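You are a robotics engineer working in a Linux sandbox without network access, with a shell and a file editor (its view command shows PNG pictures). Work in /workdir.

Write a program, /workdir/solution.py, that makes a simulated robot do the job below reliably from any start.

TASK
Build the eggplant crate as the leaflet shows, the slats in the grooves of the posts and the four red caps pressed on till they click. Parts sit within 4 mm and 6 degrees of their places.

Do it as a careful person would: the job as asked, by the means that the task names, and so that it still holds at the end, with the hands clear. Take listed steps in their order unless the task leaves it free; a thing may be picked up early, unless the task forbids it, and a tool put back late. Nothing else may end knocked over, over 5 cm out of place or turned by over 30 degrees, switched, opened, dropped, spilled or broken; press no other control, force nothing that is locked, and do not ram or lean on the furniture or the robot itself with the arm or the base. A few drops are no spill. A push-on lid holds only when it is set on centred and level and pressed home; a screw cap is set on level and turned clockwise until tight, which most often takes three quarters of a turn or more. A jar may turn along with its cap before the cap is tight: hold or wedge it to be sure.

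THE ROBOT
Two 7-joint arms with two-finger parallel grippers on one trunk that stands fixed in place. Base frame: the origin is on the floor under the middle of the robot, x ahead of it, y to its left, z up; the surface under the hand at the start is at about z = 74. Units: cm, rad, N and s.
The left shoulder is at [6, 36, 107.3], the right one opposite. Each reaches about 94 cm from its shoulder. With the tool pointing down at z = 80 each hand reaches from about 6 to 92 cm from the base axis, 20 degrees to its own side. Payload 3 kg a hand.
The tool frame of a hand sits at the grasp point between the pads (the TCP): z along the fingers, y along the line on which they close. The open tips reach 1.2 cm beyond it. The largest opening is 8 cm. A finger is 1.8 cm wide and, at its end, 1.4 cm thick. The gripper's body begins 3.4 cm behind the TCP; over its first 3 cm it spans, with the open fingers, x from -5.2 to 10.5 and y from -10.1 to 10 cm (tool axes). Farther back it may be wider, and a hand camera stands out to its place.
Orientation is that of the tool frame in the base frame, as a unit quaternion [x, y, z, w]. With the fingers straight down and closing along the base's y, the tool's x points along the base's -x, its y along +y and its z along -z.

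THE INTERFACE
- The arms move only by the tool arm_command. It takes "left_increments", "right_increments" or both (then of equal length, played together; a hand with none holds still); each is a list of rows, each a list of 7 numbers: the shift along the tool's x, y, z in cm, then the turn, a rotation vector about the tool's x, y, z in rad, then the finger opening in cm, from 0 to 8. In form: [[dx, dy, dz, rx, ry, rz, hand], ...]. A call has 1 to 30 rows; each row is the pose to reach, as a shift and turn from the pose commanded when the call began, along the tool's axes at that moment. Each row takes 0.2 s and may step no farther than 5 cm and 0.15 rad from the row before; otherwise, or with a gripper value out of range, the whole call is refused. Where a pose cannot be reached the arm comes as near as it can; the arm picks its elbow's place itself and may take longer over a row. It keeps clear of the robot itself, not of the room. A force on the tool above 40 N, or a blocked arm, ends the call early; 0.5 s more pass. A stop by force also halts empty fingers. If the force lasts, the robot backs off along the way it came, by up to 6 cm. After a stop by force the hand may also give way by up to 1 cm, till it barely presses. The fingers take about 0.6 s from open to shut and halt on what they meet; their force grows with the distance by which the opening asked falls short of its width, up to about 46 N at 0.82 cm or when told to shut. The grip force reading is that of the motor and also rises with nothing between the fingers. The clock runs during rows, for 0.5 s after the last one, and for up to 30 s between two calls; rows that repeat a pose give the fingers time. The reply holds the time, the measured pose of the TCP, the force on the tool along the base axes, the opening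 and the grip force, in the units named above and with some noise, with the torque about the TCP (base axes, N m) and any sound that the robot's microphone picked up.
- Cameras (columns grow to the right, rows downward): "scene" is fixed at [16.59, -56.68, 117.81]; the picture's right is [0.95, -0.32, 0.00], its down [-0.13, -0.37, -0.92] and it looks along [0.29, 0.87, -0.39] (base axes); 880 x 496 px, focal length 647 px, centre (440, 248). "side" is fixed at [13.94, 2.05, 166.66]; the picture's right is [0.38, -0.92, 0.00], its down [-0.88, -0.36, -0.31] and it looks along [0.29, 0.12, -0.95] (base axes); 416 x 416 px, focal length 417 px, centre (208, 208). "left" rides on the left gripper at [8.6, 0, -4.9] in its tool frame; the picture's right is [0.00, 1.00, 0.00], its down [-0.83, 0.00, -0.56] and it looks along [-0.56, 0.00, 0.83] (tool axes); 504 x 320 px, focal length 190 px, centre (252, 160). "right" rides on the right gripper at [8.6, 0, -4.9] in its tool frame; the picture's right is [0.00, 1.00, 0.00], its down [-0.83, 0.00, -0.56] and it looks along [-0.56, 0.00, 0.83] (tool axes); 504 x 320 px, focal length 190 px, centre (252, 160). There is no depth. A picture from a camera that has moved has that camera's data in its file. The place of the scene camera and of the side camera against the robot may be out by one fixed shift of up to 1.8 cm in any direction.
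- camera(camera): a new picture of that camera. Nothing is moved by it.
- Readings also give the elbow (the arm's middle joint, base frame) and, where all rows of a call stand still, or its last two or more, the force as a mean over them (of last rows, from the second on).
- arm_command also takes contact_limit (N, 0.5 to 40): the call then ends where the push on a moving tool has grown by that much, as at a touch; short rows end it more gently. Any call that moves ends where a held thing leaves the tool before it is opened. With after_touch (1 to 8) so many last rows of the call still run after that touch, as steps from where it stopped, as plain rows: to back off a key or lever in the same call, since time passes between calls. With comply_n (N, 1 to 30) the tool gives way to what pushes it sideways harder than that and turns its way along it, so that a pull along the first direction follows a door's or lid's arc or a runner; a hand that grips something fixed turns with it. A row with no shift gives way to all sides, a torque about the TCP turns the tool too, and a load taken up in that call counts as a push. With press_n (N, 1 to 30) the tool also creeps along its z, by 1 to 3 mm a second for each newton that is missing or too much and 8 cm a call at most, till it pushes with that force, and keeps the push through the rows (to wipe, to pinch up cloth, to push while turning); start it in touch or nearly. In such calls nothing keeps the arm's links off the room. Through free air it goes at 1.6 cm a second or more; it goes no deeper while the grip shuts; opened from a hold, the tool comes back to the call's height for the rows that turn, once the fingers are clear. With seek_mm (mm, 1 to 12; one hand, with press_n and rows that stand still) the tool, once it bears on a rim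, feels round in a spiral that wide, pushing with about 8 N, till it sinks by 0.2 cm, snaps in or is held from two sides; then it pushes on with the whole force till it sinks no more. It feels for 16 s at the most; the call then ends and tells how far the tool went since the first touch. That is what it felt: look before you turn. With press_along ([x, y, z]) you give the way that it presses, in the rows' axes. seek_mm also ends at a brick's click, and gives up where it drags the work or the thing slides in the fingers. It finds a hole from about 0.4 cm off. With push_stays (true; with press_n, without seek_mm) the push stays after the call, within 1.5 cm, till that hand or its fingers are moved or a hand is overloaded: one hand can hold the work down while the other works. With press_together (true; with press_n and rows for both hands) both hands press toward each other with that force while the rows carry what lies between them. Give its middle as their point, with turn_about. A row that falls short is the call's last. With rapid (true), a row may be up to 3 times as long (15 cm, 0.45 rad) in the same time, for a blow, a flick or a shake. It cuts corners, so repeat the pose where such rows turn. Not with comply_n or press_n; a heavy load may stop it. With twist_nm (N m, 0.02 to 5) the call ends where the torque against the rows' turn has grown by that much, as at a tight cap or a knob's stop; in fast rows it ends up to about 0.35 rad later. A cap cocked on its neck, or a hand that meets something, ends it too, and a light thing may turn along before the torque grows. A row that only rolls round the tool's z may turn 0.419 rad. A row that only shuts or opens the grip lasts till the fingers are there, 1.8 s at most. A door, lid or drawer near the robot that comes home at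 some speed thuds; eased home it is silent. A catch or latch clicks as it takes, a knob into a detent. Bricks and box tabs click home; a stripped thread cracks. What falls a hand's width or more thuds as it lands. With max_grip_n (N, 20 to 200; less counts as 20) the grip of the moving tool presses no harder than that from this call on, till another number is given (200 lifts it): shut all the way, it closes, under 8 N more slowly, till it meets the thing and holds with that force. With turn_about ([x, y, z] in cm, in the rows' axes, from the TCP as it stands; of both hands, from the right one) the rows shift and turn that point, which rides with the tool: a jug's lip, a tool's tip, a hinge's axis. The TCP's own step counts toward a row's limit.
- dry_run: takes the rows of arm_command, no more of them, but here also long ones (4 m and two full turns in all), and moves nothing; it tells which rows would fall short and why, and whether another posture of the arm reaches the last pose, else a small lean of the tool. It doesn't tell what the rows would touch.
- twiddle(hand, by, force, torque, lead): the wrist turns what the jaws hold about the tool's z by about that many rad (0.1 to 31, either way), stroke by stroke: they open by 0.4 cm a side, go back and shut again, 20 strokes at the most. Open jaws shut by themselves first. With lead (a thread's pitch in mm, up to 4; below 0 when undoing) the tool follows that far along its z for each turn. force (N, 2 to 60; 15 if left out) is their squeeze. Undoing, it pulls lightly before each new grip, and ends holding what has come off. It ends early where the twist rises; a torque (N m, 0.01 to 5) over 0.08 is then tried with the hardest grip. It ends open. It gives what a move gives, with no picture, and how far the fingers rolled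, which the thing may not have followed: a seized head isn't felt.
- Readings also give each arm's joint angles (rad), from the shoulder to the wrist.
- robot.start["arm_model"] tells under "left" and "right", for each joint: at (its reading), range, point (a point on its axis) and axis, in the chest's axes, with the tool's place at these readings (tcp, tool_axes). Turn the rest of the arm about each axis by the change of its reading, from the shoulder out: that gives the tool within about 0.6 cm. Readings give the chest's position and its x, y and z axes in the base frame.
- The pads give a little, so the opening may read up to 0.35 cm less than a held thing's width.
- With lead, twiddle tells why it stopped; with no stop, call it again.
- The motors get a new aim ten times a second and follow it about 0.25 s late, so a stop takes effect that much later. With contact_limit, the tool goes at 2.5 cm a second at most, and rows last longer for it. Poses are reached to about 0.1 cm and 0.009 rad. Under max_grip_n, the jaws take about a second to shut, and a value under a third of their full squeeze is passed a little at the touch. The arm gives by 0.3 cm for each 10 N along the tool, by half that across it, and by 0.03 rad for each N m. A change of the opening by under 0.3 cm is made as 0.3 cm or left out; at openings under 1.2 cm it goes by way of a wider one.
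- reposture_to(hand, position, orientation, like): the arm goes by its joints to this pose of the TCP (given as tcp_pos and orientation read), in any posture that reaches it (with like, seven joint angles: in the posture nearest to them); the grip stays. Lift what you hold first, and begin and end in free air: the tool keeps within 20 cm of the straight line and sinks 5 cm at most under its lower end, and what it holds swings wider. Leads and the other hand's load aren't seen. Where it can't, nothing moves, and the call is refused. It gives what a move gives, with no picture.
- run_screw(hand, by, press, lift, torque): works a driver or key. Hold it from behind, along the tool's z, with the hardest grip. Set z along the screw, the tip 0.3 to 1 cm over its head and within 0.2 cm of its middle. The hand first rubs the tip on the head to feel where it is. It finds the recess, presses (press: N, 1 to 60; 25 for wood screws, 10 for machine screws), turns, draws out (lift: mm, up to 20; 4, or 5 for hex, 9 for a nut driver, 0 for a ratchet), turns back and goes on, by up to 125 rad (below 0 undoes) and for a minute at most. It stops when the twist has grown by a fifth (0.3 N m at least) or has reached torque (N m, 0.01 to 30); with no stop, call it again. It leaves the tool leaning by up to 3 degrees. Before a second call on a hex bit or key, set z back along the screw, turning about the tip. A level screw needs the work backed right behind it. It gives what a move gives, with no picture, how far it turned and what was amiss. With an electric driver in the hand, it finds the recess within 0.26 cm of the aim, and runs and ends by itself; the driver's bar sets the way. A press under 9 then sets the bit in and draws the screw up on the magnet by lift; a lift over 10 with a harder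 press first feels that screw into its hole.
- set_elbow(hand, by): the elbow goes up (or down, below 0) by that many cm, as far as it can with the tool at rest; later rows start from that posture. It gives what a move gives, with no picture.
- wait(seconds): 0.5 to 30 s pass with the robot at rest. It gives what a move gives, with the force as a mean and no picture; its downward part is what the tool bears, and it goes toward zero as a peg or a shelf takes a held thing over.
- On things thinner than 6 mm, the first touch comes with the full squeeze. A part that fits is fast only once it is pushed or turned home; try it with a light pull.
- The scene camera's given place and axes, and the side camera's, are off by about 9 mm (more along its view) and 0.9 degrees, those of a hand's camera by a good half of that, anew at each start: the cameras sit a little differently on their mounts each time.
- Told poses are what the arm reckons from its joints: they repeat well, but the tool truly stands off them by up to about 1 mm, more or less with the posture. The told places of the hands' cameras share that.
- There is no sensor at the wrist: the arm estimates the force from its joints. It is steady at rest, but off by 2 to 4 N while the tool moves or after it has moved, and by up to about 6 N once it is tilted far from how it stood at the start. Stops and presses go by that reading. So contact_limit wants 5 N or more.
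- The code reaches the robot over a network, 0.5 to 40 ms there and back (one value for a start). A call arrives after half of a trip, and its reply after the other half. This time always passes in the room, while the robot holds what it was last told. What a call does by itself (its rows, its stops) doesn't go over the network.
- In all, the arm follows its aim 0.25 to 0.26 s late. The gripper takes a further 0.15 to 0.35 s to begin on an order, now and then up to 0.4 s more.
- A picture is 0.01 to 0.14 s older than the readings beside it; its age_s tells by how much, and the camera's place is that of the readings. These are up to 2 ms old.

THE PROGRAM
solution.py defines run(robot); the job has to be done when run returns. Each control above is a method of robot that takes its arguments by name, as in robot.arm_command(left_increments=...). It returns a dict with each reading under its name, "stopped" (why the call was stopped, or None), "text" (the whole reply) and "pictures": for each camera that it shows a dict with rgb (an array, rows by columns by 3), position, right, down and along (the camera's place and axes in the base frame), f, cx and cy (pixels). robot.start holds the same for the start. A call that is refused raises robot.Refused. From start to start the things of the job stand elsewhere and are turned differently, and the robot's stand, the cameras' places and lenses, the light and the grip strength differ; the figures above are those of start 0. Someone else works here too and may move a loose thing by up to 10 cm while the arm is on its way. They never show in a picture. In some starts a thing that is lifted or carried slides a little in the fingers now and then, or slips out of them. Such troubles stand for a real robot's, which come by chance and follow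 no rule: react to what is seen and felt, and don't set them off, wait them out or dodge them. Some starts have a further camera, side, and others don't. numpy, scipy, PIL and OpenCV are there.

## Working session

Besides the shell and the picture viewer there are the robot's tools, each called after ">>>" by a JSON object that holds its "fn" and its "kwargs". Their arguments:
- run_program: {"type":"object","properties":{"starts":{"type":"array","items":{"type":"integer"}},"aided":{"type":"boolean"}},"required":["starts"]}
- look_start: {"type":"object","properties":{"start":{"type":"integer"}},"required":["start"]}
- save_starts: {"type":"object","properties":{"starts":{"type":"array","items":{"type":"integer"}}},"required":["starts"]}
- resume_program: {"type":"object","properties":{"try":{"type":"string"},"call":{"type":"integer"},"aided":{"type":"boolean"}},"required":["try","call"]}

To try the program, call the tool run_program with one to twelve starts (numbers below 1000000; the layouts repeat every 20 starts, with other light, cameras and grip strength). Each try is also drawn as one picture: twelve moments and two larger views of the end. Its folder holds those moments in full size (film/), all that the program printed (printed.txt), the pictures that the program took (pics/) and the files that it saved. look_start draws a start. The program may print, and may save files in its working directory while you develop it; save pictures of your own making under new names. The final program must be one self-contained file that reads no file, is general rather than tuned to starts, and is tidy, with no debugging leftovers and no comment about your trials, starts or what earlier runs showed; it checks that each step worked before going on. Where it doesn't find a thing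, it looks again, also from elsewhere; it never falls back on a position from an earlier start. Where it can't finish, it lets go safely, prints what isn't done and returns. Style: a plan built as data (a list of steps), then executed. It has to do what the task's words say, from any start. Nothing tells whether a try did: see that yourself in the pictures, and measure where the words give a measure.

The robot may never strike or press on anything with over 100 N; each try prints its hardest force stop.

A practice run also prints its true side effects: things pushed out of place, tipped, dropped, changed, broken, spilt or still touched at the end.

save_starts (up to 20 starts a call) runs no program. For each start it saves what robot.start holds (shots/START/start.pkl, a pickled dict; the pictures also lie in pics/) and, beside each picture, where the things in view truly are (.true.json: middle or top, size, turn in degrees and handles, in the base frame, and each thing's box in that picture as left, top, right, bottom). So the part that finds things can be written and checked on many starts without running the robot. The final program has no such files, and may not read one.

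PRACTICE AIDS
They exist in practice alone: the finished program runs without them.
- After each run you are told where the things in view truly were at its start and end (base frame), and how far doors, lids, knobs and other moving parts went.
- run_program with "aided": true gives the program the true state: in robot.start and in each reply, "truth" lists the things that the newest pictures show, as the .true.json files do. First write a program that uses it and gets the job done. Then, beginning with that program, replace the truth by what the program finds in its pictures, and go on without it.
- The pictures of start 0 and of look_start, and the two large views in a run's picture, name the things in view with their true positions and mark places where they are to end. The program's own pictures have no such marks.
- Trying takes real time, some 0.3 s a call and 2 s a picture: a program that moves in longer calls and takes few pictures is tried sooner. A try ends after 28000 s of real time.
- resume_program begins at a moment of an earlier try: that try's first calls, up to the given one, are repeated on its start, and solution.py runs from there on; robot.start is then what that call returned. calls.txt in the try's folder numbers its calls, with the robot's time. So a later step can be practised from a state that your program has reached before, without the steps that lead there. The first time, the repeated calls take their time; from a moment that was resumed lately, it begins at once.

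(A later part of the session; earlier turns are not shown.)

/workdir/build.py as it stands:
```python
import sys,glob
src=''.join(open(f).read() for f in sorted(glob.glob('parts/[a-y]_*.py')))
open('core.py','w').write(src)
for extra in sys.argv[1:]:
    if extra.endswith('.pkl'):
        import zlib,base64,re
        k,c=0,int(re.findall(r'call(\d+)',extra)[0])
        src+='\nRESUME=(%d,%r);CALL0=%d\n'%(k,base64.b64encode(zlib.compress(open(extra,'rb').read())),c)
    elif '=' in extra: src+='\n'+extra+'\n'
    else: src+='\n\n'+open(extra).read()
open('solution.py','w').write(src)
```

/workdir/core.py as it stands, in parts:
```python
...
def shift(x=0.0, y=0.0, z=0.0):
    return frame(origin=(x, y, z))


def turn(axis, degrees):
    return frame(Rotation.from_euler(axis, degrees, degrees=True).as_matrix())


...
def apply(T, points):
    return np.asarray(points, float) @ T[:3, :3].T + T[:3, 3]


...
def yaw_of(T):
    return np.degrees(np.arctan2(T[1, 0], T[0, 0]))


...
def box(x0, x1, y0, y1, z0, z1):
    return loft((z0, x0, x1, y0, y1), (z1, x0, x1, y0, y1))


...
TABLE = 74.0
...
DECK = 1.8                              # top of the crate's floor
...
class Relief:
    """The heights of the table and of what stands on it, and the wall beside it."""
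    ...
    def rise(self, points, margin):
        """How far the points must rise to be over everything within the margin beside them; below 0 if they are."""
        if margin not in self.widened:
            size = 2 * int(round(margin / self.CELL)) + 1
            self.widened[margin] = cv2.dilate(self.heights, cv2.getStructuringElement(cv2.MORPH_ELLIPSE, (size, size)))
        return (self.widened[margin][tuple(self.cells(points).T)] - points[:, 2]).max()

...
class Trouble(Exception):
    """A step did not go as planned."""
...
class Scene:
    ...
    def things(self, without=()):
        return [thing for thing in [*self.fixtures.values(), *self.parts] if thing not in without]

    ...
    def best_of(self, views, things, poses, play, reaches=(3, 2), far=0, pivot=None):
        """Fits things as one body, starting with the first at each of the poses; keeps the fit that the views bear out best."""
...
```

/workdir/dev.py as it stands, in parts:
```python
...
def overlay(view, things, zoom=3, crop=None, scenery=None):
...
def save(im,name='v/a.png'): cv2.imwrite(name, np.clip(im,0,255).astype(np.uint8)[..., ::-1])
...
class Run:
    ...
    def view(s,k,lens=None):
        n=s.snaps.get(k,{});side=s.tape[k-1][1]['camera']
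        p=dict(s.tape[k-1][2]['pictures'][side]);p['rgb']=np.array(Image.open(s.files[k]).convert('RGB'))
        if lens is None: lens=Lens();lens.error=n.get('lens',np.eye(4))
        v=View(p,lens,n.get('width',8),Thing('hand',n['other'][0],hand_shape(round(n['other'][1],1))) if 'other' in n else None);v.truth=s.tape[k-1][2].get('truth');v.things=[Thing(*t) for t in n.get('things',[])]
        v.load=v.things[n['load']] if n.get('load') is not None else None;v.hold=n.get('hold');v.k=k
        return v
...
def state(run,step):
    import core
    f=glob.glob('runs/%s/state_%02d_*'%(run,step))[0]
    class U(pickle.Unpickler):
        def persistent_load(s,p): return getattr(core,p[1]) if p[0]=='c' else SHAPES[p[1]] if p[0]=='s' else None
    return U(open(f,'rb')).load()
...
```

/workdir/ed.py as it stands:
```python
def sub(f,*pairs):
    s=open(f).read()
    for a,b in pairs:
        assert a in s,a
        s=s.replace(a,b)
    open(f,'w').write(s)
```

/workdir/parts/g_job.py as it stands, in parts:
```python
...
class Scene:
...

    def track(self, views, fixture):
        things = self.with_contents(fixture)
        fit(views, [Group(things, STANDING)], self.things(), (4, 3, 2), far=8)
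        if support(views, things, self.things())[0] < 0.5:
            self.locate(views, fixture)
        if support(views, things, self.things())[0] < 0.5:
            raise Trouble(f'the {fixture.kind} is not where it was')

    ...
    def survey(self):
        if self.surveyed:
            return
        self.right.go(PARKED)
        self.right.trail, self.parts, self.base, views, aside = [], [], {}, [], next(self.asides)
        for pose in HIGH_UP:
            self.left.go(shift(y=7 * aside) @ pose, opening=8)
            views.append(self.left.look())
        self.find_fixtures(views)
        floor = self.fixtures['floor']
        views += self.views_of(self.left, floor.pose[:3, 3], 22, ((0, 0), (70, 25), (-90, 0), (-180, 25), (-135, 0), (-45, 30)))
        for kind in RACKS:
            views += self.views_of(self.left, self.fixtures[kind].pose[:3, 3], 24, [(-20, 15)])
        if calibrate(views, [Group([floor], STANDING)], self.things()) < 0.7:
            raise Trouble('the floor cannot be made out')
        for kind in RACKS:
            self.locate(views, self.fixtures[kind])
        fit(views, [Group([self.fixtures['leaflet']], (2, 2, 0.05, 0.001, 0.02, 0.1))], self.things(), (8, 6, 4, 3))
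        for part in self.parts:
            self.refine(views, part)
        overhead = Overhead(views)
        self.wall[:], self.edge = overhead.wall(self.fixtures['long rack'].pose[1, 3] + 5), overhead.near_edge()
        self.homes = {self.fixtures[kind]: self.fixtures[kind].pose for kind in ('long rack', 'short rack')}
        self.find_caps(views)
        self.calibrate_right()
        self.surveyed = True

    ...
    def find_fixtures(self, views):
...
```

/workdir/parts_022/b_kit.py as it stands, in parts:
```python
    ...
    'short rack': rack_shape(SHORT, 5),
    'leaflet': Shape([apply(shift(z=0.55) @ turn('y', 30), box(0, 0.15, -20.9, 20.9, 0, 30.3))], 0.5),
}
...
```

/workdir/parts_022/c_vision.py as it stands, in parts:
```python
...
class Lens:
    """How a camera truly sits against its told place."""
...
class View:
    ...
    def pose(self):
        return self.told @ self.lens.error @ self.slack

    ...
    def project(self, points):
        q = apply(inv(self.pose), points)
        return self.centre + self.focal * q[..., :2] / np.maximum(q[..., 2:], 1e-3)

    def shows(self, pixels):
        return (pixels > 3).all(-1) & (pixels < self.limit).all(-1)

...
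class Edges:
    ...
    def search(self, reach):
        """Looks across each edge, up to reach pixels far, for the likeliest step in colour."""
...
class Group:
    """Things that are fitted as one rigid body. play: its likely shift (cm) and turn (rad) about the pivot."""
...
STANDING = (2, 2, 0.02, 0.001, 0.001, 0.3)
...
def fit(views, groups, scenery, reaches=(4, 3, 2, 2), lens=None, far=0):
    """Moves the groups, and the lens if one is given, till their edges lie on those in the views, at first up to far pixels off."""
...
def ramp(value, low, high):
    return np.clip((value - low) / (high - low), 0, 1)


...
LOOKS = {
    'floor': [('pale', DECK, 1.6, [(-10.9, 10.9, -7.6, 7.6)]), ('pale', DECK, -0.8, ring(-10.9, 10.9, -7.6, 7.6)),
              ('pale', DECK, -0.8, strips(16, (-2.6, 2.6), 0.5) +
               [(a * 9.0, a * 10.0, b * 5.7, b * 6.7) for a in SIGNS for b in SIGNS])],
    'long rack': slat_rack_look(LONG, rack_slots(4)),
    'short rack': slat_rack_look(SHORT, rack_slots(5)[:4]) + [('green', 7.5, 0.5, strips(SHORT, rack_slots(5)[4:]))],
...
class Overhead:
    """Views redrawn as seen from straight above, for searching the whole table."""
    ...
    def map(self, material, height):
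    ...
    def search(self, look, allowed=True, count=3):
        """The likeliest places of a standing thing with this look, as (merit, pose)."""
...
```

```bash
cd /workdir && sed -n 238,276p parts/c_vision.py; sed -n '/^def colours/,/^def [a-z]/p' parts/c_vision.py | head -40; cat > t72.py <<'E'
from dev import *
import sys
r=Run(sys.argv[1]);j=state(sys.argv[1],1);ks=[k for k in r.calls if r.tape[k-1][1]['camera']=='left'][:11]
views=[r.view(k,j.left.lens) for k in ks]
o=Overhead(views[:2]);o2=Overhead(views)
ims=[np.dstack([x.map('paper',0.6),x.map('table',0.6),x.map('wood',0.6) if 0 else x.map('paper',0.6)*0])[::-1,::-1].transpose(1,0,2)*255 for x in (o,o2)]
save(np.vstack([np.hstack([overlay(v,[j.fixtures['leaflet']],1) for v in views[:2]]),cv2.resize(np.hstack(ims),(1008,408))]))
E
python t72.py 028_start130
```

```text
    light = np.log(view.soft + 10)
    bright, warm, green = light.mean(2), light[..., 0] - light[..., 2], light[..., 1] - light[..., ::2].mean(2)
    table = ramp(warm, -0.05, -0.15) * ramp(green, 0.35, 0.25)
    bright = bright - np.median(bright[table > 0.5] if (table > 0.5).any() else bright)
    red = ramp(warm, 0.45, 0.6) * ramp(green, -0.08, -0.18)
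    wood = ramp(warm, 0.05, 0.25) * ramp(green, 0.45, 0.3) * (1 - red)
    return {'table': table, 'red': red, 'wood': wood, 'pale': wood * ramp(bright, -0.8, 0.3), 'dark': wood * ramp(bright, 0.2, -0.2),
            'green': ramp(green, 0.3, 0.45) * ramp(warm, -0.35, -0.2), 'paper': ramp(bright, 0.1, 0.3) * ramp(abs(warm), 0.3, 0.2)}


def ring(x0, x1, y0, y1, width=1.2):
    return [(x0 - width, x0, y0, y1), (x1, x1 + width, y0, y1), (x0, x1, y0 - width, y0), (x0, x1, y1, y1 + width)]


def strips(length, places, width=0.7):
    return [(-length / 2, length / 2, y - width / 2, y + width / 2) for y in places]


def slat_rack_look(length, slots):
    top, between = RACK_BED + SLAT_HEIGHT - 0.4, [y + d for y in slots for d in (-1.0, 1.0)]
    beyond = [(a * (length / 2 + 0.4), a * (length / 2 + 1.6), y - 0.35, y + 0.35) for a in SIGNS for y in slots]
    return [('pale', top, 1.5, strips(length, slots)), ('pale', top, -1.0, strips(length, between)), ('pale', top, -0.5, beyond)]


# How the things look from above: (material, height, weight, rectangles x0, x1, y0, y1).
LOOKS = {
    'floor': [('pale', DECK, 1.6, [(-10.9, 10.9, -7.6, 7.6)]), ('pale', DECK, -0.8, ring(-10.9, 10.9, -7.6, 7.6)),
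              ('pale', DECK, -0.8, strips(16, (-2.6, 2.6), 0.5) +
               [(a * 9.0, a * 10.0, b * 5.7, b * 6.7) for a in SIGNS for b in SIGNS])],
    'long rack': slat_rack_look(LONG, rack_slots(4)),
    'short rack': slat_rack_look(SHORT, rack_slots(5)[:4]) + [('green', 7.5, 0.5, strips(SHORT, rack_slots(5)[4:]))],
    'post rack': [('dark', 0.5, 1, [(-8, 2.25, -10.7, 10.7)]), ('wood', 0.5, -1, ring(-8, 2.25, -10.7, 10.7)),
                  ('wood', 11.0, 0.5, strips(2.4, (8.1, 2.7, -2.7, -8.1), 2.4))],
    'leaflet': [('paper', 0.6, 1, [(0, 1.0, -20.9, 20.9)]), ('table', 0.6, 0.7, [(-1.2, -0.2, -20.9, 20.9)]),
                ('paper', 0.6, -0.3, [(0, 1.0, 21.2, 23), (0, 1.0, -23, -21.2)])],
}


class Overhead:
def colours(view):
    """Per pixel, from 0 to 1, how much it looks like each of the materials."""
    light = np.log(view.soft + 10)
    bright, warm, green = light.mean(2), light[..., 0] - light[..., 2], light[..., 1] - light[..., ::2].mean(2)
    table = ramp(warm, -0.05, -0.15) * ramp(green, 0.35, 0.25)
    bright = bright - np.median(bright[table > 0.5] if (table > 0.5).any() else bright)
    red = ramp(warm, 0.45, 0.6) * ramp(green, -0.08, -0.18)
    wood = ramp(warm, 0.05, 0.25) * ramp(green, 0.45, 0.3) * (1 - red)
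    return {'table': table, 'red': red, 'wood': wood, 'pale': wood * ramp(bright, -0.8, 0.3), 'dark': wood * ramp(bright, 0.2, -0.2),
            'green': ramp(green, 0.3, 0.45) * ramp(warm, -0.35, -0.2), 'paper': ramp(bright, 0.1, 0.3) * ramp(abs(warm), 0.3, 0.2)}


def ring(x0, x1, y0, y1, width=1.2):
```

View /workdir/v/a.png

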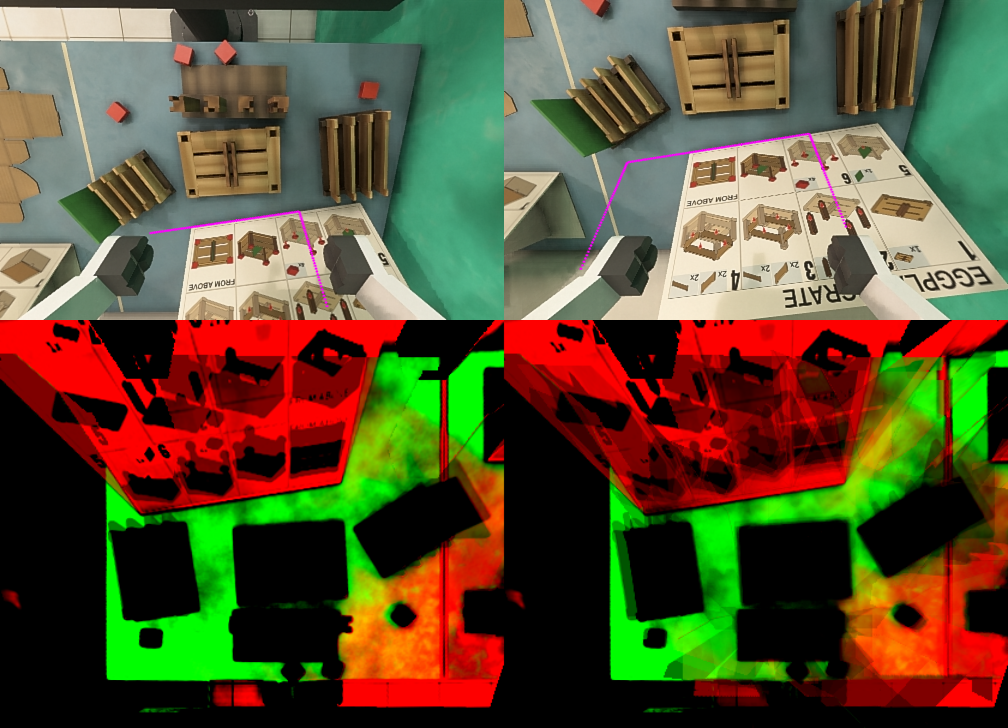

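```bash
cd /workdir && grep -n "^STANDING\|^RIGID" parts/*.py; sed -n '/^def fit/,/^def calibrate/p' parts/c_vision.py | head -90; ls -d runs/02[0-8]_start* | while read d; do [ -f $d/tape.pkl ] && ls $d/state_01_* >/dev/null 2>&1 && echo $d; done | wc -l; df -h /workdir | tail -1
```

```text
parts/c_vision.py:168:STANDING = (2, 2, 0.02, 0.001, 0.001, 0.3)
parts/c_vision.py:171:RIGID = (1e-6,) * 6
def fit(views, groups, scenery, reaches=(4, 3, 2, 2), lens=None, far=0):
    """Moves the groups, and the lens if one is given, till their edges lie on those in the views, at first up to far pixels off."""
    count = len(groups)
    slack_play = ARM_PLAY if len(views) > 1 else RIGID
    stiffness = np.concatenate([g.play for g in groups] + [LENS_PLAY if lens else RIGID] + [slack_play] * len(views)) ** -2.0
    scenery, mount = {*scenery, *(thing for group in groups for thing in group.things)}, views[0].lens.error
    for round_, reach in enumerate(reaches):
        seen = []
        for (k, view), (i, group) in itertools.product(enumerate(views), enumerate(groups)):
            all_edges = [Edges(view, thing, scenery) for thing in group.things]
            if far and round_ < 2:
                sweep(all_edges, far)
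            seen += [(k, i, edges.search(reach)) for edges in all_edges]
        for again in range(4):
            now = [inv(g.origin) @ g.pivot for g in groups] + [inv(mount) @ views[0].lens.error] + [v.slack for v in views]
            normal, pull = np.diag(stiffness), -stiffness * np.concatenate([untwist(T) for T in now])
            for k, i, edges in seen:
                if len(edges.index) < 3:
                    continue
                view, n = edges.view, edges.normals
                p = apply(inv(groups[i].pivot) @ edges.thing.pose, edges.thing.shape.points[edges.index])
                to_camera = inv(view.pose) @ groups[i].pivot
                q = apply(to_camera, p)
                miss = ((edges.pixels - view.centre - view.focal * q[:, :2] / q[:, 2:]) * n).sum(1) + edges.offset
                by_point = view.focal / q[:, 2:] * np.c_[n, -(n * q[:, :2]).sum(1) / q[:, 2]]
                by_shift, by_camera = by_point @ to_camera[:3, :3], -np.c_[by_point, np.cross(q, by_point)]
                slopes = np.c_[by_shift, np.cross(p, by_shift), by_camera, by_camera]
                weight = edges.weight / (1 + ((miss if again else edges.offset) / (0.2 * reach)) ** 2) ** 2
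                columns = (6 * np.array([[i], [count], [count + 1 + k]]) + np.arange(6)).ravel()
                normal[np.ix_(columns, columns)] += slopes.T @ (slopes * weight[:, None])
                pull[columns] += slopes.T @ (weight * miss)
            steps = np.linalg.solve(normal, pull).reshape(-1, 6)
            for group, step in zip(groups, steps):
                group.move_to(group.pivot @ twist(step))
            if lens:
                lens.error = lens.error @ twist(steps[count])
            for view, step in zip(views, steps[count + 1:]):
                view.slack = view.slack @ twist(step)


def calibrate(views, groups, scenery):
62
/dev/vda        252G  6.5G   75G   8% /
```

```bash
cd /workdir && python - <<'E'
from ed import sub
sub('parts/b_kit.py',("turn('y', 30), box(0, 0.15","turn('y', 29.6), box(0, 0.15"))
sub('parts/c_vision.py',("""'paper': ramp(bright, 0.1, 0.3) * ramp(abs(warm), 0.3, 0.2)}""","""
            'paper': ramp(bright, 0.1, 0.3) * ramp(abs(warm), 0.3, 0.2) * (1 - table)}"""),("ramp(warm, -0.35, -0.2), \n","ramp(warm, -0.35, -0.2),\n"))
E
python build.py >/dev/null; cat > t73.py <<'E'
from dev import *
import sys,re
dirs=sorted((d[5:] for d in glob.glob('runs/02[0-8]_start*') if glob.glob(d+'/state_01_*') and os.path.exists(d+'/tape.pkl')),key=lambda d:int(re.search(r'start(\d+)',d).group(1))%20)
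for d in dirs[int(sys.argv[1])::2]:
    try: r=Run(d);j=state(d,1)
    except Exception as e: continue
    ks=[k for k in r.calls if r.tape[k-1][1]['camera']=='left'][:11]
    views=[r.view(k,j.left.lens) for k in ks];raw=[r.view(k,Lens()) for k in ks[:2]]
    o=Overhead(raw);way=o.grid-j.fixtures['floor'].pose[:2,3];allowed=(way[...,0]>5)&(way[...,0]<35)&(abs(way[...,1])<25)
    found=o.search(LOOKS['leaflet'],allowed,1);lf=j.fixtures['leaflet'];old=lf.pose;pose=lf.pose=found[0][1];t=time.time()
    s1=j.best_of(views,[lf],[pose],STANDING,(8,6,4,3));p1=lf.pose
    s2=j.best_of(views,[lf],[p1@shift(x,y) for x in (0,-0.8,0.8) for y in (0,-0.8,0.8)],STANDING,(4,3,2))
    f=lambda T:'(%.1f %.1f %.1f)'%(*T[:2,3],yaw_of(T))
    print('%2d'%(int(re.search(r'start(\d+)',d).group(1))%20),d[:13],'old',f(old),'first',f(pose),'%.2f'%found[0][0],f(p1),'%.2f'%s1,f(lf.pose),'%.2f'%s2,'%.0fs'%(time.time()-t),flush=True)
E
(python t73.py 0 > l0.txt 2>&1 &); timeout 560 python t73.py 1 > l1.txt 2>&1; sleep 5; cat l0.txt l1.txt | sort -n | cut -c1-140
```

```text
 0 020_start0 old (69.1 12.3 -0.1) first (69.0 12.8 0.0) 1.39 (69.1 13.5 -0.1) 0.80 (68.2 14.1 -0.2) 0.97 1s
 0 026_start80 old (68.2 14.0 -0.3) first (68.2 13.5 0.0) 1.46 (68.2 14.0 -0.3) 0.98 (68.2 14.0 -0.3) 0.98 1s
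 0 027_start100 old (68.2 14.0 -0.3) first (67.5 14.0 0.0) 1.52 (68.2 14.0 -0.3) 0.94 (68.2 14.0 -0.3) 0.97 1s
 1 020_start41 old (66.7 25.3 15.7) first (66.8 25.2 15.0) 1.41 (66.7 25.3 15.7) 0.96 (66.7 25.3 15.7) 0.96 1s
 1 022_start61 old (66.7 25.3 15.7) first (66.0 25.0 15.0) 1.19 (66.7 25.3 15.7) 0.95 (66.7 25.3 15.7) 0.89 1s
 1 027_start101 old (66.8 24.9 15.5) first (67.0 24.2 15.0) 1.44 (66.9 24.3 15.6) 0.79 (66.6 25.3 15.6) 0.92 1s
 2 020_start2 old (70.3 21.7 9.6) first (69.8 21.5 9.0) 1.42 (70.2 21.7 9.6) 0.93 (70.2 21.8 9.6) 0.90 1s
 2 026_start82 old (70.2 21.6 9.5) first (70.0 21.0 9.0) 1.41 (70.1 21.6 9.5) 0.97 (70.1 21.6 9.5) 0.96 1s
 2 027_start102 old (70.3 20.9 9.6) first (70.5 21.2 9.0) 1.30 (70.2 21.6 9.6) 0.99 (70.2 21.6 9.6) 0.99 1s
 3 020_start3 old (69.6 7.3 4.4) first (69.8 7.8 6.0) 1.41 (69.6 7.3 4.3) 0.97 (69.5 7.3 4.3) 0.96 1s
 3 021_start3 old (69.6 7.3 4.4) first (69.5 8.2 6.0) 0.91 (69.5 8.3 4.3) 0.64 (69.5 7.3 4.2) 0.98 1s
 3 026_start83 old (69.5 7.4 4.2) first (69.5 7.0 3.0) 1.32 (69.5 6.6 4.3) 0.88 (69.5 7.4 4.2) 0.94 1s
 3 027_start103 old (69.5 7.3 4.3) first (69.2 8.0 3.0) 1.37 (69.5 7.3 4.3) 0.96 (69.5 7.3 4.3) 0.94 1s
 3 028_start123 old (69.7 7.4 3.7) first (69.8 7.5 3.0) 1.39 (69.6 7.3 4.2) 0.99 (69.6 7.3 4.3) 0.97 1s
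 4 020_start4 old (68.0 8.5 -0.8) first (67.5 8.2 0.0) 1.30 (68.0 8.4 -0.8) 0.93 (68.0 8.4 -0.8) 0.91 1s
 4 026_start84 old (68.1 8.2 -0.8) first (67.8 8.5 0.0) 1.40 (68.1 8.2 -0.9) 0.95 (68.1 8.2 -0.9) 0.92 1s
 4 027_start104 old (69.1 7.5 -0.6) first (69.2 7.5 0.0) 1.51 (69.2 7.5 -0.6) 0.87 (68.2 8.3 -0.7) 0.96 1s
 5 020_start45 old (66.1 22.8 5.5) first (66.2 23.0 6.0) 1.32 (66.1 22.8 5.5) 0.97 (66.1 22.8 5.5) 0.94 1s
 5 022_start65 old (66.7 23.7 3.5) first (66.8 23.8 3.0) 1.43 (66.7 23.8 3.6) 0.64 (66.2 23.0 5.0) 0.85 2s
 5 024_start65 old (66.7 23.7 3.5) first (73.2 -4.8 33.0) 1.10 (73.4 -4.7 33.6) 0.29 (74.0 -4.3 33.4) 0.30 1s
 5 026_start85 old (66.5 21.9 5.5) first (66.0 21.8 6.0) 1.40 (66.4 22.1 5.6) 0.80 (66.3 23.0 5.5) 0.92 1s
 5 027_start105 old (66.2 22.9 5.5) first (66.8 22.5 6.0) 1.52 (66.2 22.9 5.5) 0.97 (66.2 22.9 5.5) 0.96 1s
 5 028_start125 old (66.2 22.9 5.5) first (65.8 22.5 6.0) 1.13 (66.2 22.9 5.5) 0.97 (66.2 22.9 5.5) 0.96 1s
 6 020_start46 old (67.8 14.9 -11.4) first (67.2 15.0 -9.0) 1.28 (67.8 14.9 -11.4) 0.94 (67.8 14.9 -11.4) 0.94 1s
 6 022_start66 old (68.0 14.5 -11.6) first (67.8 14.2 -12.0) 1.57 (68.0 14.8 -11.6) 0.97 (68.0 14.8 -11.6) 0.97 1s
 6 026_start86 old (67.9 14.1 -11.5) first (67.2 14.0 -12.0) 1.30 (67.8 14.1 -11.5) 0.77 (68.0 15.0 -11.5) 0.98 1s
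 6 027_start106 old (68.2 15.7 -11.5) first (68.2 15.8 -12.0) 1.49 (68.2 15.7 -11.5) 0.94 (68.0 15.0 -11.5) 0.97 1s
 7 022_start67 old (67.8 11.1 -7.1) first (68.0 10.5 -6.0) 1.54 (67.7 10.8 -7.1) 0.83 (67.9 11.8 -7.1) 0.97 1s
 7 026_start87 old (67.8 12.0 -7.0) first (67.8 11.8 -6.0) 1.41 (67.9 12.0 -7.0) 0.94 (67.9 12.0 -7.0) 0.94 1s
 7 027_start107 old (67.8 11.9 -7.1) first (67.5 11.5 -6.0) 1.40 (67.8 11.8 -7.1) 0.98 (67.8 11.9 -7.1) 0.97 1s
 7 028_start127 old (67.9 11.1 -7.0) first (67.5 10.5 -6.0) 1.38 (67.8 10.9 -7.0) 0.80 (67.9 11.8 -7.0) 0.96 1s
 8 022_start68 old (88.6 7.5 12.2) first (88.5 8.2 12.0) 0.54 (88.6 7.5 12.2) 0.98 (88.6 7.5 12.2) 0.98 1s
 8 027_start108 old (88.4 9.0 12.2) first (88.2 9.2 12.0) 1.30 (88.4 9.0 12.2) 0.88 (88.7 7.5 12.2) 0.99 1s
 9 022_start69 old (82.5 31.0 6.6) first (81.5 31.5 6.0) 1.33 (82.5 31.0 6.6) 0.96 (82.5 31.0 6.5) 0.92 1s
 9 027_start109 old (82.3 30.9 6.5) first (81.2 30.8 6.0) 1.07 (82.3 30.9 6.5) 0.99 (82.3 30.9 6.5) 0.98 1s
10 022_start70 old (63.5 24.5 9.3) first (63.5 24.8 9.0) 1.35 (63.6 24.5 9.2) 0.74 (62.8 24.6 9.2) 0.93 1s
10 027_start110 old (62.8 24.6 9.3) first (62.2 24.8 9.0) 1.43 (62.7 24.6 9.3) 0.95 (62.7 24.6 9.3) 0.93 1s
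10 028_start130 old (65.0 10.1 9.1) first (79.2 -0.2 78.0) 0.97 (79.2 -0.2 78.2) 0.22 (78.6 0.8 78.2) 0.25 1s
11 020_start51 old (82.5 22.6 -8.1) first (82.8 23.0 -9.0) 1.29 (82.5 22.6 -8.1) 0.97 (82.5 22.6 -8.1) 0.96 1s
11 022_start71 old (82.5 22.5 -8.1) first (82.5 22.8 -9.0) 1.31 (82.5 22.6 -8.1) 0.96 (82.5 22.6 -8.1) 0.96 1s
11 026_start91 old (82.5 21.8 -8.1) first (82.5 20.8 -6.0) 1.06 (82.5 21.8 -8.1) 0.80 (82.6 22.6 -8.1) 0.95 1s
11 027_start111 old (83.3 22.4 -8.7) first (83.2 22.2 -9.0) 1.26 (83.3 22.3 -8.6) 0.87 (82.6 22.7 -8.1) 0.96 1s
12 020_start12 old (67.9 12.3 15.3) first (67.8 13.0 15.0) 1.36 (67.7 12.1 15.9) 0.98 (67.7 12.1 15.9) 0.98 1s
12 026_start92 old (67.8 12.2 16.0) first (67.8 12.8 15.0) 1.50 (67.8 12.2 16.0) 0.99 (67.8 12.2 16.0) 0.99 1s
12 028_start112 old (68.6 11.8 15.4) first (68.5 12.0 15.0) 1.55 (68.6 11.8 15.3) 0.77 (67.8 12.1 15.9) 0.97 1s
13 020_start13 old (82.1 19.1 -5.9) first (81.8 19.2 -6.0) 1.47 (82.0 19.0 -5.9) 0.83 (81.2 18.8 -6.0) 0.95 1s
13 026_start93 old (81.1 18.9 -5.9) first (80.5 18.2 -6.0) 1.41 (81.2 18.8 -5.9) 0.94 (81.2 18.8 -5.8) 0.93 1s
13 028_start113 old (81.2 18.7 -5.9) first (81.5 18.0 -6.0) 1.17 (81.3 18.7 -5.8) 0.95 (81.2 18.7 -5.8) 0.95 1s
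14 022_start74 old (80.5 21.7 17.7) first (80.8 22.2 18.0) 1.40 (80.5 21.7 17.7) 0.96 (80.5 21.7 17.8) 0.95 1s
14 028_start114 old (80.4 21.6 17.6) first (80.5 21.0 18.0) 1.45 (80.4 21.6 17.6) 0.95 (80.4 21.6 17.7) 0.90 1s
15 020_start15 old (78.0 35.8 -15.7) first (78.2 35.8 -15.0) 1.14 (78.0 35.8 -15.6) 0.93 (78.0 35.8 -15.6) 0.92 1s
15 026_start95 old (78.3 34.9 -14.8) first (78.2 35.0 -15.0) 1.47 (78.2 34.9 -14.5) 0.70 (77.8 35.1 -15.4) 0.93 1s
15 028_start115 old (78.2 35.0 -14.3) first (78.2 35.2 -15.0) 1.35 (78.1 35.0 -14.2) 0.73 (77.8 35.3 -15.4) 0.94 1s
16 022_start76 old (81.8 17.7 8.5) first (81.2 18.2 9.0) 1.22 (81.7 17.7 8.5) 0.92 (81.9 16.9 8.6) 0.91 1s
16 028_start116 old (81.7 17.6 8.5) first (81.5 17.2 9.0) 1.41 (81.7 17.6 8.6) 0.97 (81.7 17.6 8.6) 0.96 1s
17 022_start77 old (74.4 20.1 2.3) first (74.5 20.0 3.0) 1.42 (74.4 20.1 2.3) 0.89 (74.4 20.1 2.3) 0.89 1s
17 028_start117 old (74.5 19.6 2.2) first (73.5 19.8 3.0) 1.41 (74.5 19.6 2.2) 0.89 (74.6 18.9 2.3) 0.88 1s
18 020_start18 old (78.5 19.6 -2.4) first (78.5 20.0 -3.0) 1.32 (78.5 19.5 -2.9) 0.66 (77.7 18.8 -2.3) 0.94 1s
18 026_start98 old (77.8 19.0 -2.5) first (77.5 18.8 -3.0) 1.42 (77.8 19.0 -2.5) 0.96 (77.8 19.0 -2.5) 0.92 1s
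18 028_start118 old (78.4 19.7 0.0) first (78.5 19.5 0.0) 1.42 (78.4 19.0 -0.1) 0.59 (77.7 18.4 -0.3) 0.60 1s
19 022_start79 old (73.0 16.6 -10.3) first (73.2 16.5 -9.0) 1.03 (73.0 16.6 -10.3) 0.98 (73.0 16.6 -10.3) 0.97 1s
19 028_start119 old (73.0 16.6 -10.4) first (72.0 16.2 -9.0) 1.44 (73.0 16.6 -10.4) 0.97 (73.0 16.6 -10.4) 0.98 1s
```

```bash
cd /workdir && python - <<'E'
from ed import sub
sub('parts/c_vision.py',(""",
            'paper': ramp(bright, 0.1, 0.3) * ramp(abs(warm), 0.3, 0.2) * (1 - table)}""",""", 'paper': ramp(bright, 0.1, 0.3) * ramp(abs(warm), 0.3, 0.2)}"""))
E
python build.py >/dev/null; ls shots | wc -l; cat > t74.py <<'E'
from dev import *
import sys,re
dirs=sorted((d[5:] for d in glob.glob('runs/02[0-8]_start*') if glob.glob(d+'/state_01_*') and os.path.exists(d+'/tape.pkl')),key=lambda d:int(re.search(r'start(\d+)',d).group(1))%20)
out=[]
for d in dirs:
    try: r=Run(d);j=state(d,1)
    except Exception as e: continue
    ks=[k for k in r.calls if r.tape[k-1][1]['camera']=='left'][:2];v=r.view(ks[1],j.left.lens)
    lf=j.fixtures['leaflet'].pose;fl=j.fixtures['floor'].pose
    g=np.mgrid[j.edge+2 if hasattr(j,'edge') else 46:62:0.5,-10:50:0.5].reshape(2,-1).T;g=np.c_[g,np.full(len(g),TABLE)]
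    v0=r.view(ks[0],j.left.lens);rel=Relief(j.things(),j.wall);g=np.array([p for p in g[::3] if rel.rise(p[None],3)<0.1])
    px=v0.project(g);px=px[v0.shows(px)>0]
    def st(v,px):
        L=np.log(v.soft[px[:,1].astype(int),px[:,0].astype(int)]+10);return np.percentile(L[:,0]-L[:,2],[10,50,90]).round(2).tolist(),round(float(np.median(L[:,1]-L[:,::2].mean(1))),2),round(float(np.median(L.mean(1))),2)
    pp=v.project(apply(lf,[(0.5,y,0.95) for y in np.linspace(-19,19,40)]));pp=pp[v.shows(pp)>0]
    fp=v0.project(apply(fl,[(x,y,DECK) for x in np.linspace(-8,8,9) for y in (-4.5,4.5)]))
    out.append((st(v0,px)[0][1],d[:13],'table',st(v0,px),'paper',st(v,pp)[0][1],st(v,pp)[2],'deck',st(v0,fp)[0][1],st(v0,fp)[2]))
out.sort()
for o in out[:5]+out[-8:]: print(*o[1:])
E
python t74.py 2>&1 | tail -14 | cut -c1-160
```

```text
20
022_start67 table ([-0.43, -0.38, -0.33], 0.09, 4.87) paper -0.01 5.35 deck 0.46 4.86
028_start118 table ([-0.45, -0.38, -0.34], 0.11, 4.72) paper 0.0 5.27 deck 0.46 5.0
026_start93 table ([-0.44, -0.36, -0.33], 0.09, 5.08) paper -0.02 5.23 deck 0.45 5.03
026_start98 table ([-0.42, -0.36, -0.32], 0.11, 4.76) paper 0.02 5.31 deck 0.49 5.02
020_start0 table ([-0.41, -0.35, -0.31], 0.11, 4.73) paper 0.02 5.34 deck 0.47 4.89
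022_start61 table ([-0.25, -0.19, -0.16], 0.1, 4.64) paper 0.16 5.07 deck 0.64 4.71
026_start86 table ([-0.22, -0.18, -0.15], 0.12, 4.75) paper 0.16 5.26 deck 0.66 4.83
022_start69 table ([-0.78, -0.17, -0.09], 0.1, 4.73) paper -0.04 5.19 deck 0.42 4.74
027_start102 table ([-0.22, -0.17, -0.14], 0.1, 5.0) paper 0.13 5.51 deck 0.64 4.99
028_start125 table ([-0.22, -0.17, -0.15], 0.09, 4.83) paper 0.18 5.2 deck 0.66 4.6
022_start79 table ([-0.18, -0.16, -0.14], 0.12, 4.62) paper 0.2 5.17 deck 0.71 4.75
028_start130 table ([-0.19, -0.14, -0.09], 0.1, 4.83) paper 0.18 5.23 deck 0.66 4.81
022_start68 table ([-0.17, -0.1, -0.06], 0.05, 4.91) paper 0.28 5.28 deck 0.73 4.99
```

```bash
cd /workdir && grep -n "colours(\|\.soft\|\.rgb" parts/*.py | cut -c1-170; sed -n '/^class Lens/,/^class Edges/p' parts/c_vision.py | head -90
```

```text
parts/c_vision.py:20:        self.rgb = np.asarray(picture['rgb'], np.float32)
parts/c_vision.py:21:        self.soft = cv2.GaussianBlur(self.rgb, (0, 0), 0.7)
parts/c_vision.py:23:        self.limit = np.array(self.rgb.shape[1::-1]) - (4, 12)
parts/c_vision.py:55:        mask = np.zeros(self.rgb.shape[:2], np.float32)
parts/c_vision.py:102:        profile = sum(sample(self.view.soft, line + k * along) for k in (-1, 0, 1)) / 3
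parts/c_vision.py:236:def colours(view):
parts/c_vision.py:238:    light = np.log(view.soft + 10)
parts/c_vision.py:281:        self.views, self.colours, self.maps = views, [colours(view) for view in views], {}
parts/d_search.py:10:        dx, dy = (cv2.Sobel(100 * np.log(view.soft + 20), cv2.CV_32F, k, 1 - k).astype(np.int16) for k in (1, 0))
parts/d_search.py:12:        wanted = cv2.dilate(colours(view)[material], np.ones((5, 5))) > 0.6 + cv2.dilate(hands, np.ones((9, 9)))
parts/g_job.py:239:            _, _, stats, centres = cv2.connectedComponentsWithStats((colours(view)['red'] > 0.5).astype(np.uint8))
class Lens:
    """How a camera truly sits against its told place."""

    def __init__(self):
        self.error = np.eye(4)


class View:
    """A picture from a hand's camera."""

    def __init__(self, picture, lens, opening, other_hand=None):
        self.lens, self.slack = lens, np.eye(4)
        self.rgb = np.asarray(picture['rgb'], np.float32)
        self.soft = cv2.GaussianBlur(self.rgb, (0, 0), 0.7)
        self.focal, self.centre = picture['f'], np.array([picture['cx'], picture['cy']]) - 0.5
        self.limit = np.array(self.rgb.shape[1::-1]) - (4, 12)
        axes = Rotation.from_matrix(np.array([picture['right'], picture['down'], picture['along']], float).T).as_matrix()
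        self.told = frame(axes, picture['position'])
        self.tool = self.told @ inv(MOUNT)
        self.fingers = Thing('fingers', self.tool, finger_shape(round(opening, 1)))
        self.hands = [self.fingers, other_hand] if other_hand else [self.fingers]

    @property
    def pose(self):
        return self.told @ self.lens.error @ self.slack

    def of_pads(self):
        """The same picture as a view of PADS alone."""
        view = copy.copy(self)
        view.told, view.slack, view.hands = PADS.pose @ MOUNT, np.eye(4), []
        return view

    def project(self, points):
        q = apply(inv(self.pose), points)
        return self.centre + self.focal * q[..., :2] / np.maximum(q[..., 2:], 1e-3)

    def shows(self, pixels):
        return (pixels > 3).all(-1) & (pixels < self.limit).all(-1)

    def on_level(self, pixels, z):
        """Where the rays through these pixels meet the level plane at z."""
        flat = (np.asarray(pixels, float) - self.centre) / self.focal
        rays = np.concatenate([flat, np.ones_like(flat[..., :1])], -1) @ self.pose[:3, :3].T
        return self.pose[:3, 3] + rays * (z - self.pose[2, 3]) / np.minimum(rays[..., 2:], -1e-3)

    def mask(self, thing):
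        """1 where the thing is in the picture."""
        mask = np.zeros(self.rgb.shape[:2], np.float32)
        for piece in thing.shape.pieces:
            corners = self.project(apply(thing.pose, piece)).clip(-4000, 4000).round().astype(np.int32)
            cv2.fillConvexPoly(mask, cv2.convexHull(corners), 1)
        return mask

    def covered(self, points, scenery):
        """Which of the points lie behind the hands or behind things of the scenery."""
        hidden = np.zeros(len(points), bool)
        for thing in [*self.hands, *scenery]:
            back = inv(thing.pose)
            grown = 0.12 if thing in self.hands else -0.002
            hidden |= thing.shape.hides(apply(back, self.pose[:3, 3]), apply(back, points), grown)
        return hidden


def sample(image, pixels):
    grid = pixels.reshape(-1, pixels.shape[-2], 2).astype(np.float32)
    found = cv2.remap(image, grid, None, cv2.INTER_CUBIC, borderMode=cv2.BORDER_REPLICATE)
    return found.reshape(pixels.shape[:-1] + image.shape[2:])


class Edges:
```

```bash
cd /workdir && cat > t75.py <<'E'
from dev import *
import sys,re
dirs=sorted((d[5:] for d in glob.glob('runs/02[0-8]_start*') if glob.glob(d+'/state_01_*') and os.path.exists(d+'/tape.pkl')),key=lambda d:int(re.search(r'start(\d+)',d).group(1))%20)
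out=[]
for d in dirs:
    try: r=Run(d);j=state(d,1)
    except Exception as e: continue
    ks=[k for k in r.calls if r.tape[k-1][1]['camera']=='left'][:2];V=[r.view(k,j.left.lens) for k in ks];v0=V[0]
    fl=j.fixtures['floor'].pose
    fp=v0.project(apply(fl,[(x,y,DECK) for x in np.linspace(-8,8,9) for y in (-4.5,4.5)]));L=np.log(v0.soft[fp[:,1].astype(int),fp[:,0].astype(int)]+10);deck=np.median(L[:,0]-L[:,2])
    L=np.log(np.vstack([v.soft for v in V]).reshape(-1,3)+10);warm,green=L[:,0]-L[:,2],L[:,1]-L[:,::2].mean(1);m=green<0.25
    out.append((d[:13],deck,*np.percentile(warm[m],[5,10,15,20,25,30]),np.median(green[m&(warm<np.percentile(warm[m],25))])))
A=np.array([o[1:] for o in out]);np.set_printoptions(linewidth=200,precision=2,suppress=True)
print('deck',A[:,0].mean(),A[:,0].std());R=A[:,1:-1]-A[:,:1];print(R.mean(0),R.std(0),R.min(0),R.max(0));print('green',np.percentile(A[:,-1],[0,10,50,90,100]))
for k in np.argsort(abs(R[:,2]-R[:,2].mean()))[-6:]: print(out[k][0],A[k])
print(np.percentile(A[:,3],[0,10,50,90,100]))
E
python t75.py 2>&1 | tail -14 | cut -c1-200
```

```text
deck 0.5485636380410963 0.11439164601008628
[-0.85 -0.82 -0.81 -0.79 -0.77 -0.73] [0.1  0.1  0.1  0.1  0.11 0.11] [-0.89 -0.86 -0.85 -0.84 -0.83 -0.81] [-0.08 -0.05 -0.03 -0.02  0.    0.04]
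green [0.05 0.07 0.09 0.1  0.12]
028_start119 [ 0.58 -0.31 -0.28 -0.26 -0.25 -0.23 -0.19  0.08]
022_start79 [ 0.71 -0.17 -0.15 -0.13 -0.12 -0.11 -0.05  0.1 ]
020_start4 [ 0.65 -0.23 -0.21 -0.2  -0.19 -0.18 -0.16  0.12]
028_start113 [ 0.65 -0.23 -0.21 -0.2  -0.19 -0.17 -0.11  0.1 ]
021_start3 [ 0.54 -0.25 -0.22 -0.2  -0.1   0.03  0.06  0.08]
024_start65 [-0.21 -0.28 -0.25 -0.24 -0.23 -0.21 -0.17  0.06]
[-0.41 -0.33 -0.26 -0.18 -0.08]
```

```bash
cd /workdir && python - <<'E'
from ed import sub
sub('parts/c_vision.py',
('''    """How a camera truly sits against its told place."""

    def __init__(self):
        self.error = np.eye(4)
''','''    """How a camera truly sits against its told place, and how much too warm its colours are."""

    def __init__(self):
        self.error, self.cast = np.eye(4), 0.0
'''),
('''def colours(view):
    """Per pixel, from 0 to 1, how much it looks like each of the materials."""
    light = np.log(view.soft + 10)
    bright, warm, green = light.mean(2), light[..., 0] - light[..., 2], light[..., 1] - light[..., ::2].mean(2)
''','''def tints(view):
    """Per pixel, how bright, how warm and how green it is."""
    light = np.log(view.soft + 10)
    return light.mean(2), light[..., 0] - light[..., 2] - view.lens.cast, light[..., 1] - light[..., ::2].mean(2)


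def balance(views):
    """Measures a camera's colour cast on the table, which is the bluest large thing in views from high up."""
    _, warm, green = np.hstack([tints(view) for view in views])
    views[0].lens.cast += float(np.percentile(warm[green < 0.25], 15)) - TABLE_WARMTH


def colours(view):
    """Per pixel, from 0 to 1, how much it looks like each of the materials."""
    bright, warm, green = tints(view)
'''),
("'paper': ramp(bright, 0.1, 0.3) * ramp(abs(warm), 0.3, 0.2)}","'paper': ramp(bright, -0.3, -0.1) * ramp(abs(warm - 0.09), 0.28, 0.18)}"))
sub('parts/g_job.py',("        self.find_fixtures(views)\n","        balance(views)\n        self.find_fixtures(views)\n"),
("""        fit(views, [Group([self.fixtures['leaflet']], (2, 2, 0.05, 0.001, 0.02, 0.1))], self.things(), (8, 6, 4, 3))
""","""        self.locate_leaflet(views)
"""),
("""    def track(self, views, fixture):""",'''    def locate_leaflet(self, views):
        """Measures the leaflet, whose printed frame and long lower edge are easily mistaken."""
        leaflet = self.fixtures['leaflet']
        for across, along, yaws in (((0,), range(-18, 19, 2), (0,)), ((0, -0.8, 0.8), (0, -0.8, 0.8), (0, -2.5, 2.5))):
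            poses = [leaflet.pose @ shift(x, y) @ turn('z', yaw) for x in across for y in along for yaw in yaws]
            share = self.best_of(views, [leaflet], poses, STANDING, (6, 4, 3, 2))
        if share < 0.55:
            raise Trouble('the leaflet cannot be made out')

    def track(self, views, fixture):'''))
E
sed -n 228,238p parts/c_vision.py; sed -n 1,30p parts/b_kit.py
```

```text
    fit(views + [view.of_pads() for view in views], groups + [Group([PADS], RIGID)], scenery, (3, 2, 2, 2), lens)
    return merit / 1.3


def ramp(value, low, high):
    return np.clip((value - low) / (high - low), 0, 1)


def tints(view):
    """Per pixel, how bright, how warm and how green it is."""
    light = np.log(view.soft + 10)


# ------------------------------------------------------------------ the kit and the hand

TABLE = 74.0
TABLE_AREA = (20, -26), (95, 70)
WORK_WIDTH = 73.0                       # from the wall to just past the tape line
DECK = 1.8                              # top of the crate's floor
CORNER = (9.5, 6.2)                     # the sockets, from the floor's middle
POST_HEIGHT, TENON, SLAT_HEIGHT, DIVIDER_HEIGHT, CAP_HEIGHT, CAP_DEPTH = 9.7, 1.5, 4.4, 8.2, 1.55, 0.8
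LONG, SHORT = 17.8, 11.2
RACK_BED, RACK_PITCH = 0.8, 3.4


def floor_shape(socket=0.73):
    x, y = CORNER
    pieces = [box(-8.1, 8.1, -2.2, 2.2, 0, DECK)]
    for a in SIGNS:
        pieces += [box(a * 8.1, a * 10.9, socket - y, y - socket, 0, DECK), box(-8.1, 8.1, a * 3.0, a * 7.4, 0, DECK),
                   box(a * 0.5, a * 1.23, -4.95, 4.95, DECK, 3.2)]
        for b in SIGNS:
            beside = b * (y - socket), b * (y + socket), 0, DECK
            pieces += [box(a * 8.1, a * 10.9, b * (y + socket), b * 7.6, 0, DECK),
                       box(a * 8.1, a * (x - socket), *beside), box(a * (x + socket), a * 10.9, *beside)]
    return Shape(pieces)


def post_shape(groove=0.4, tenon=0.665, bevel=0.12):
    """Origin in the middle of the shoulder; the grooves face +x and +y."""
    def lip(x0, x1, y0, y1):
```

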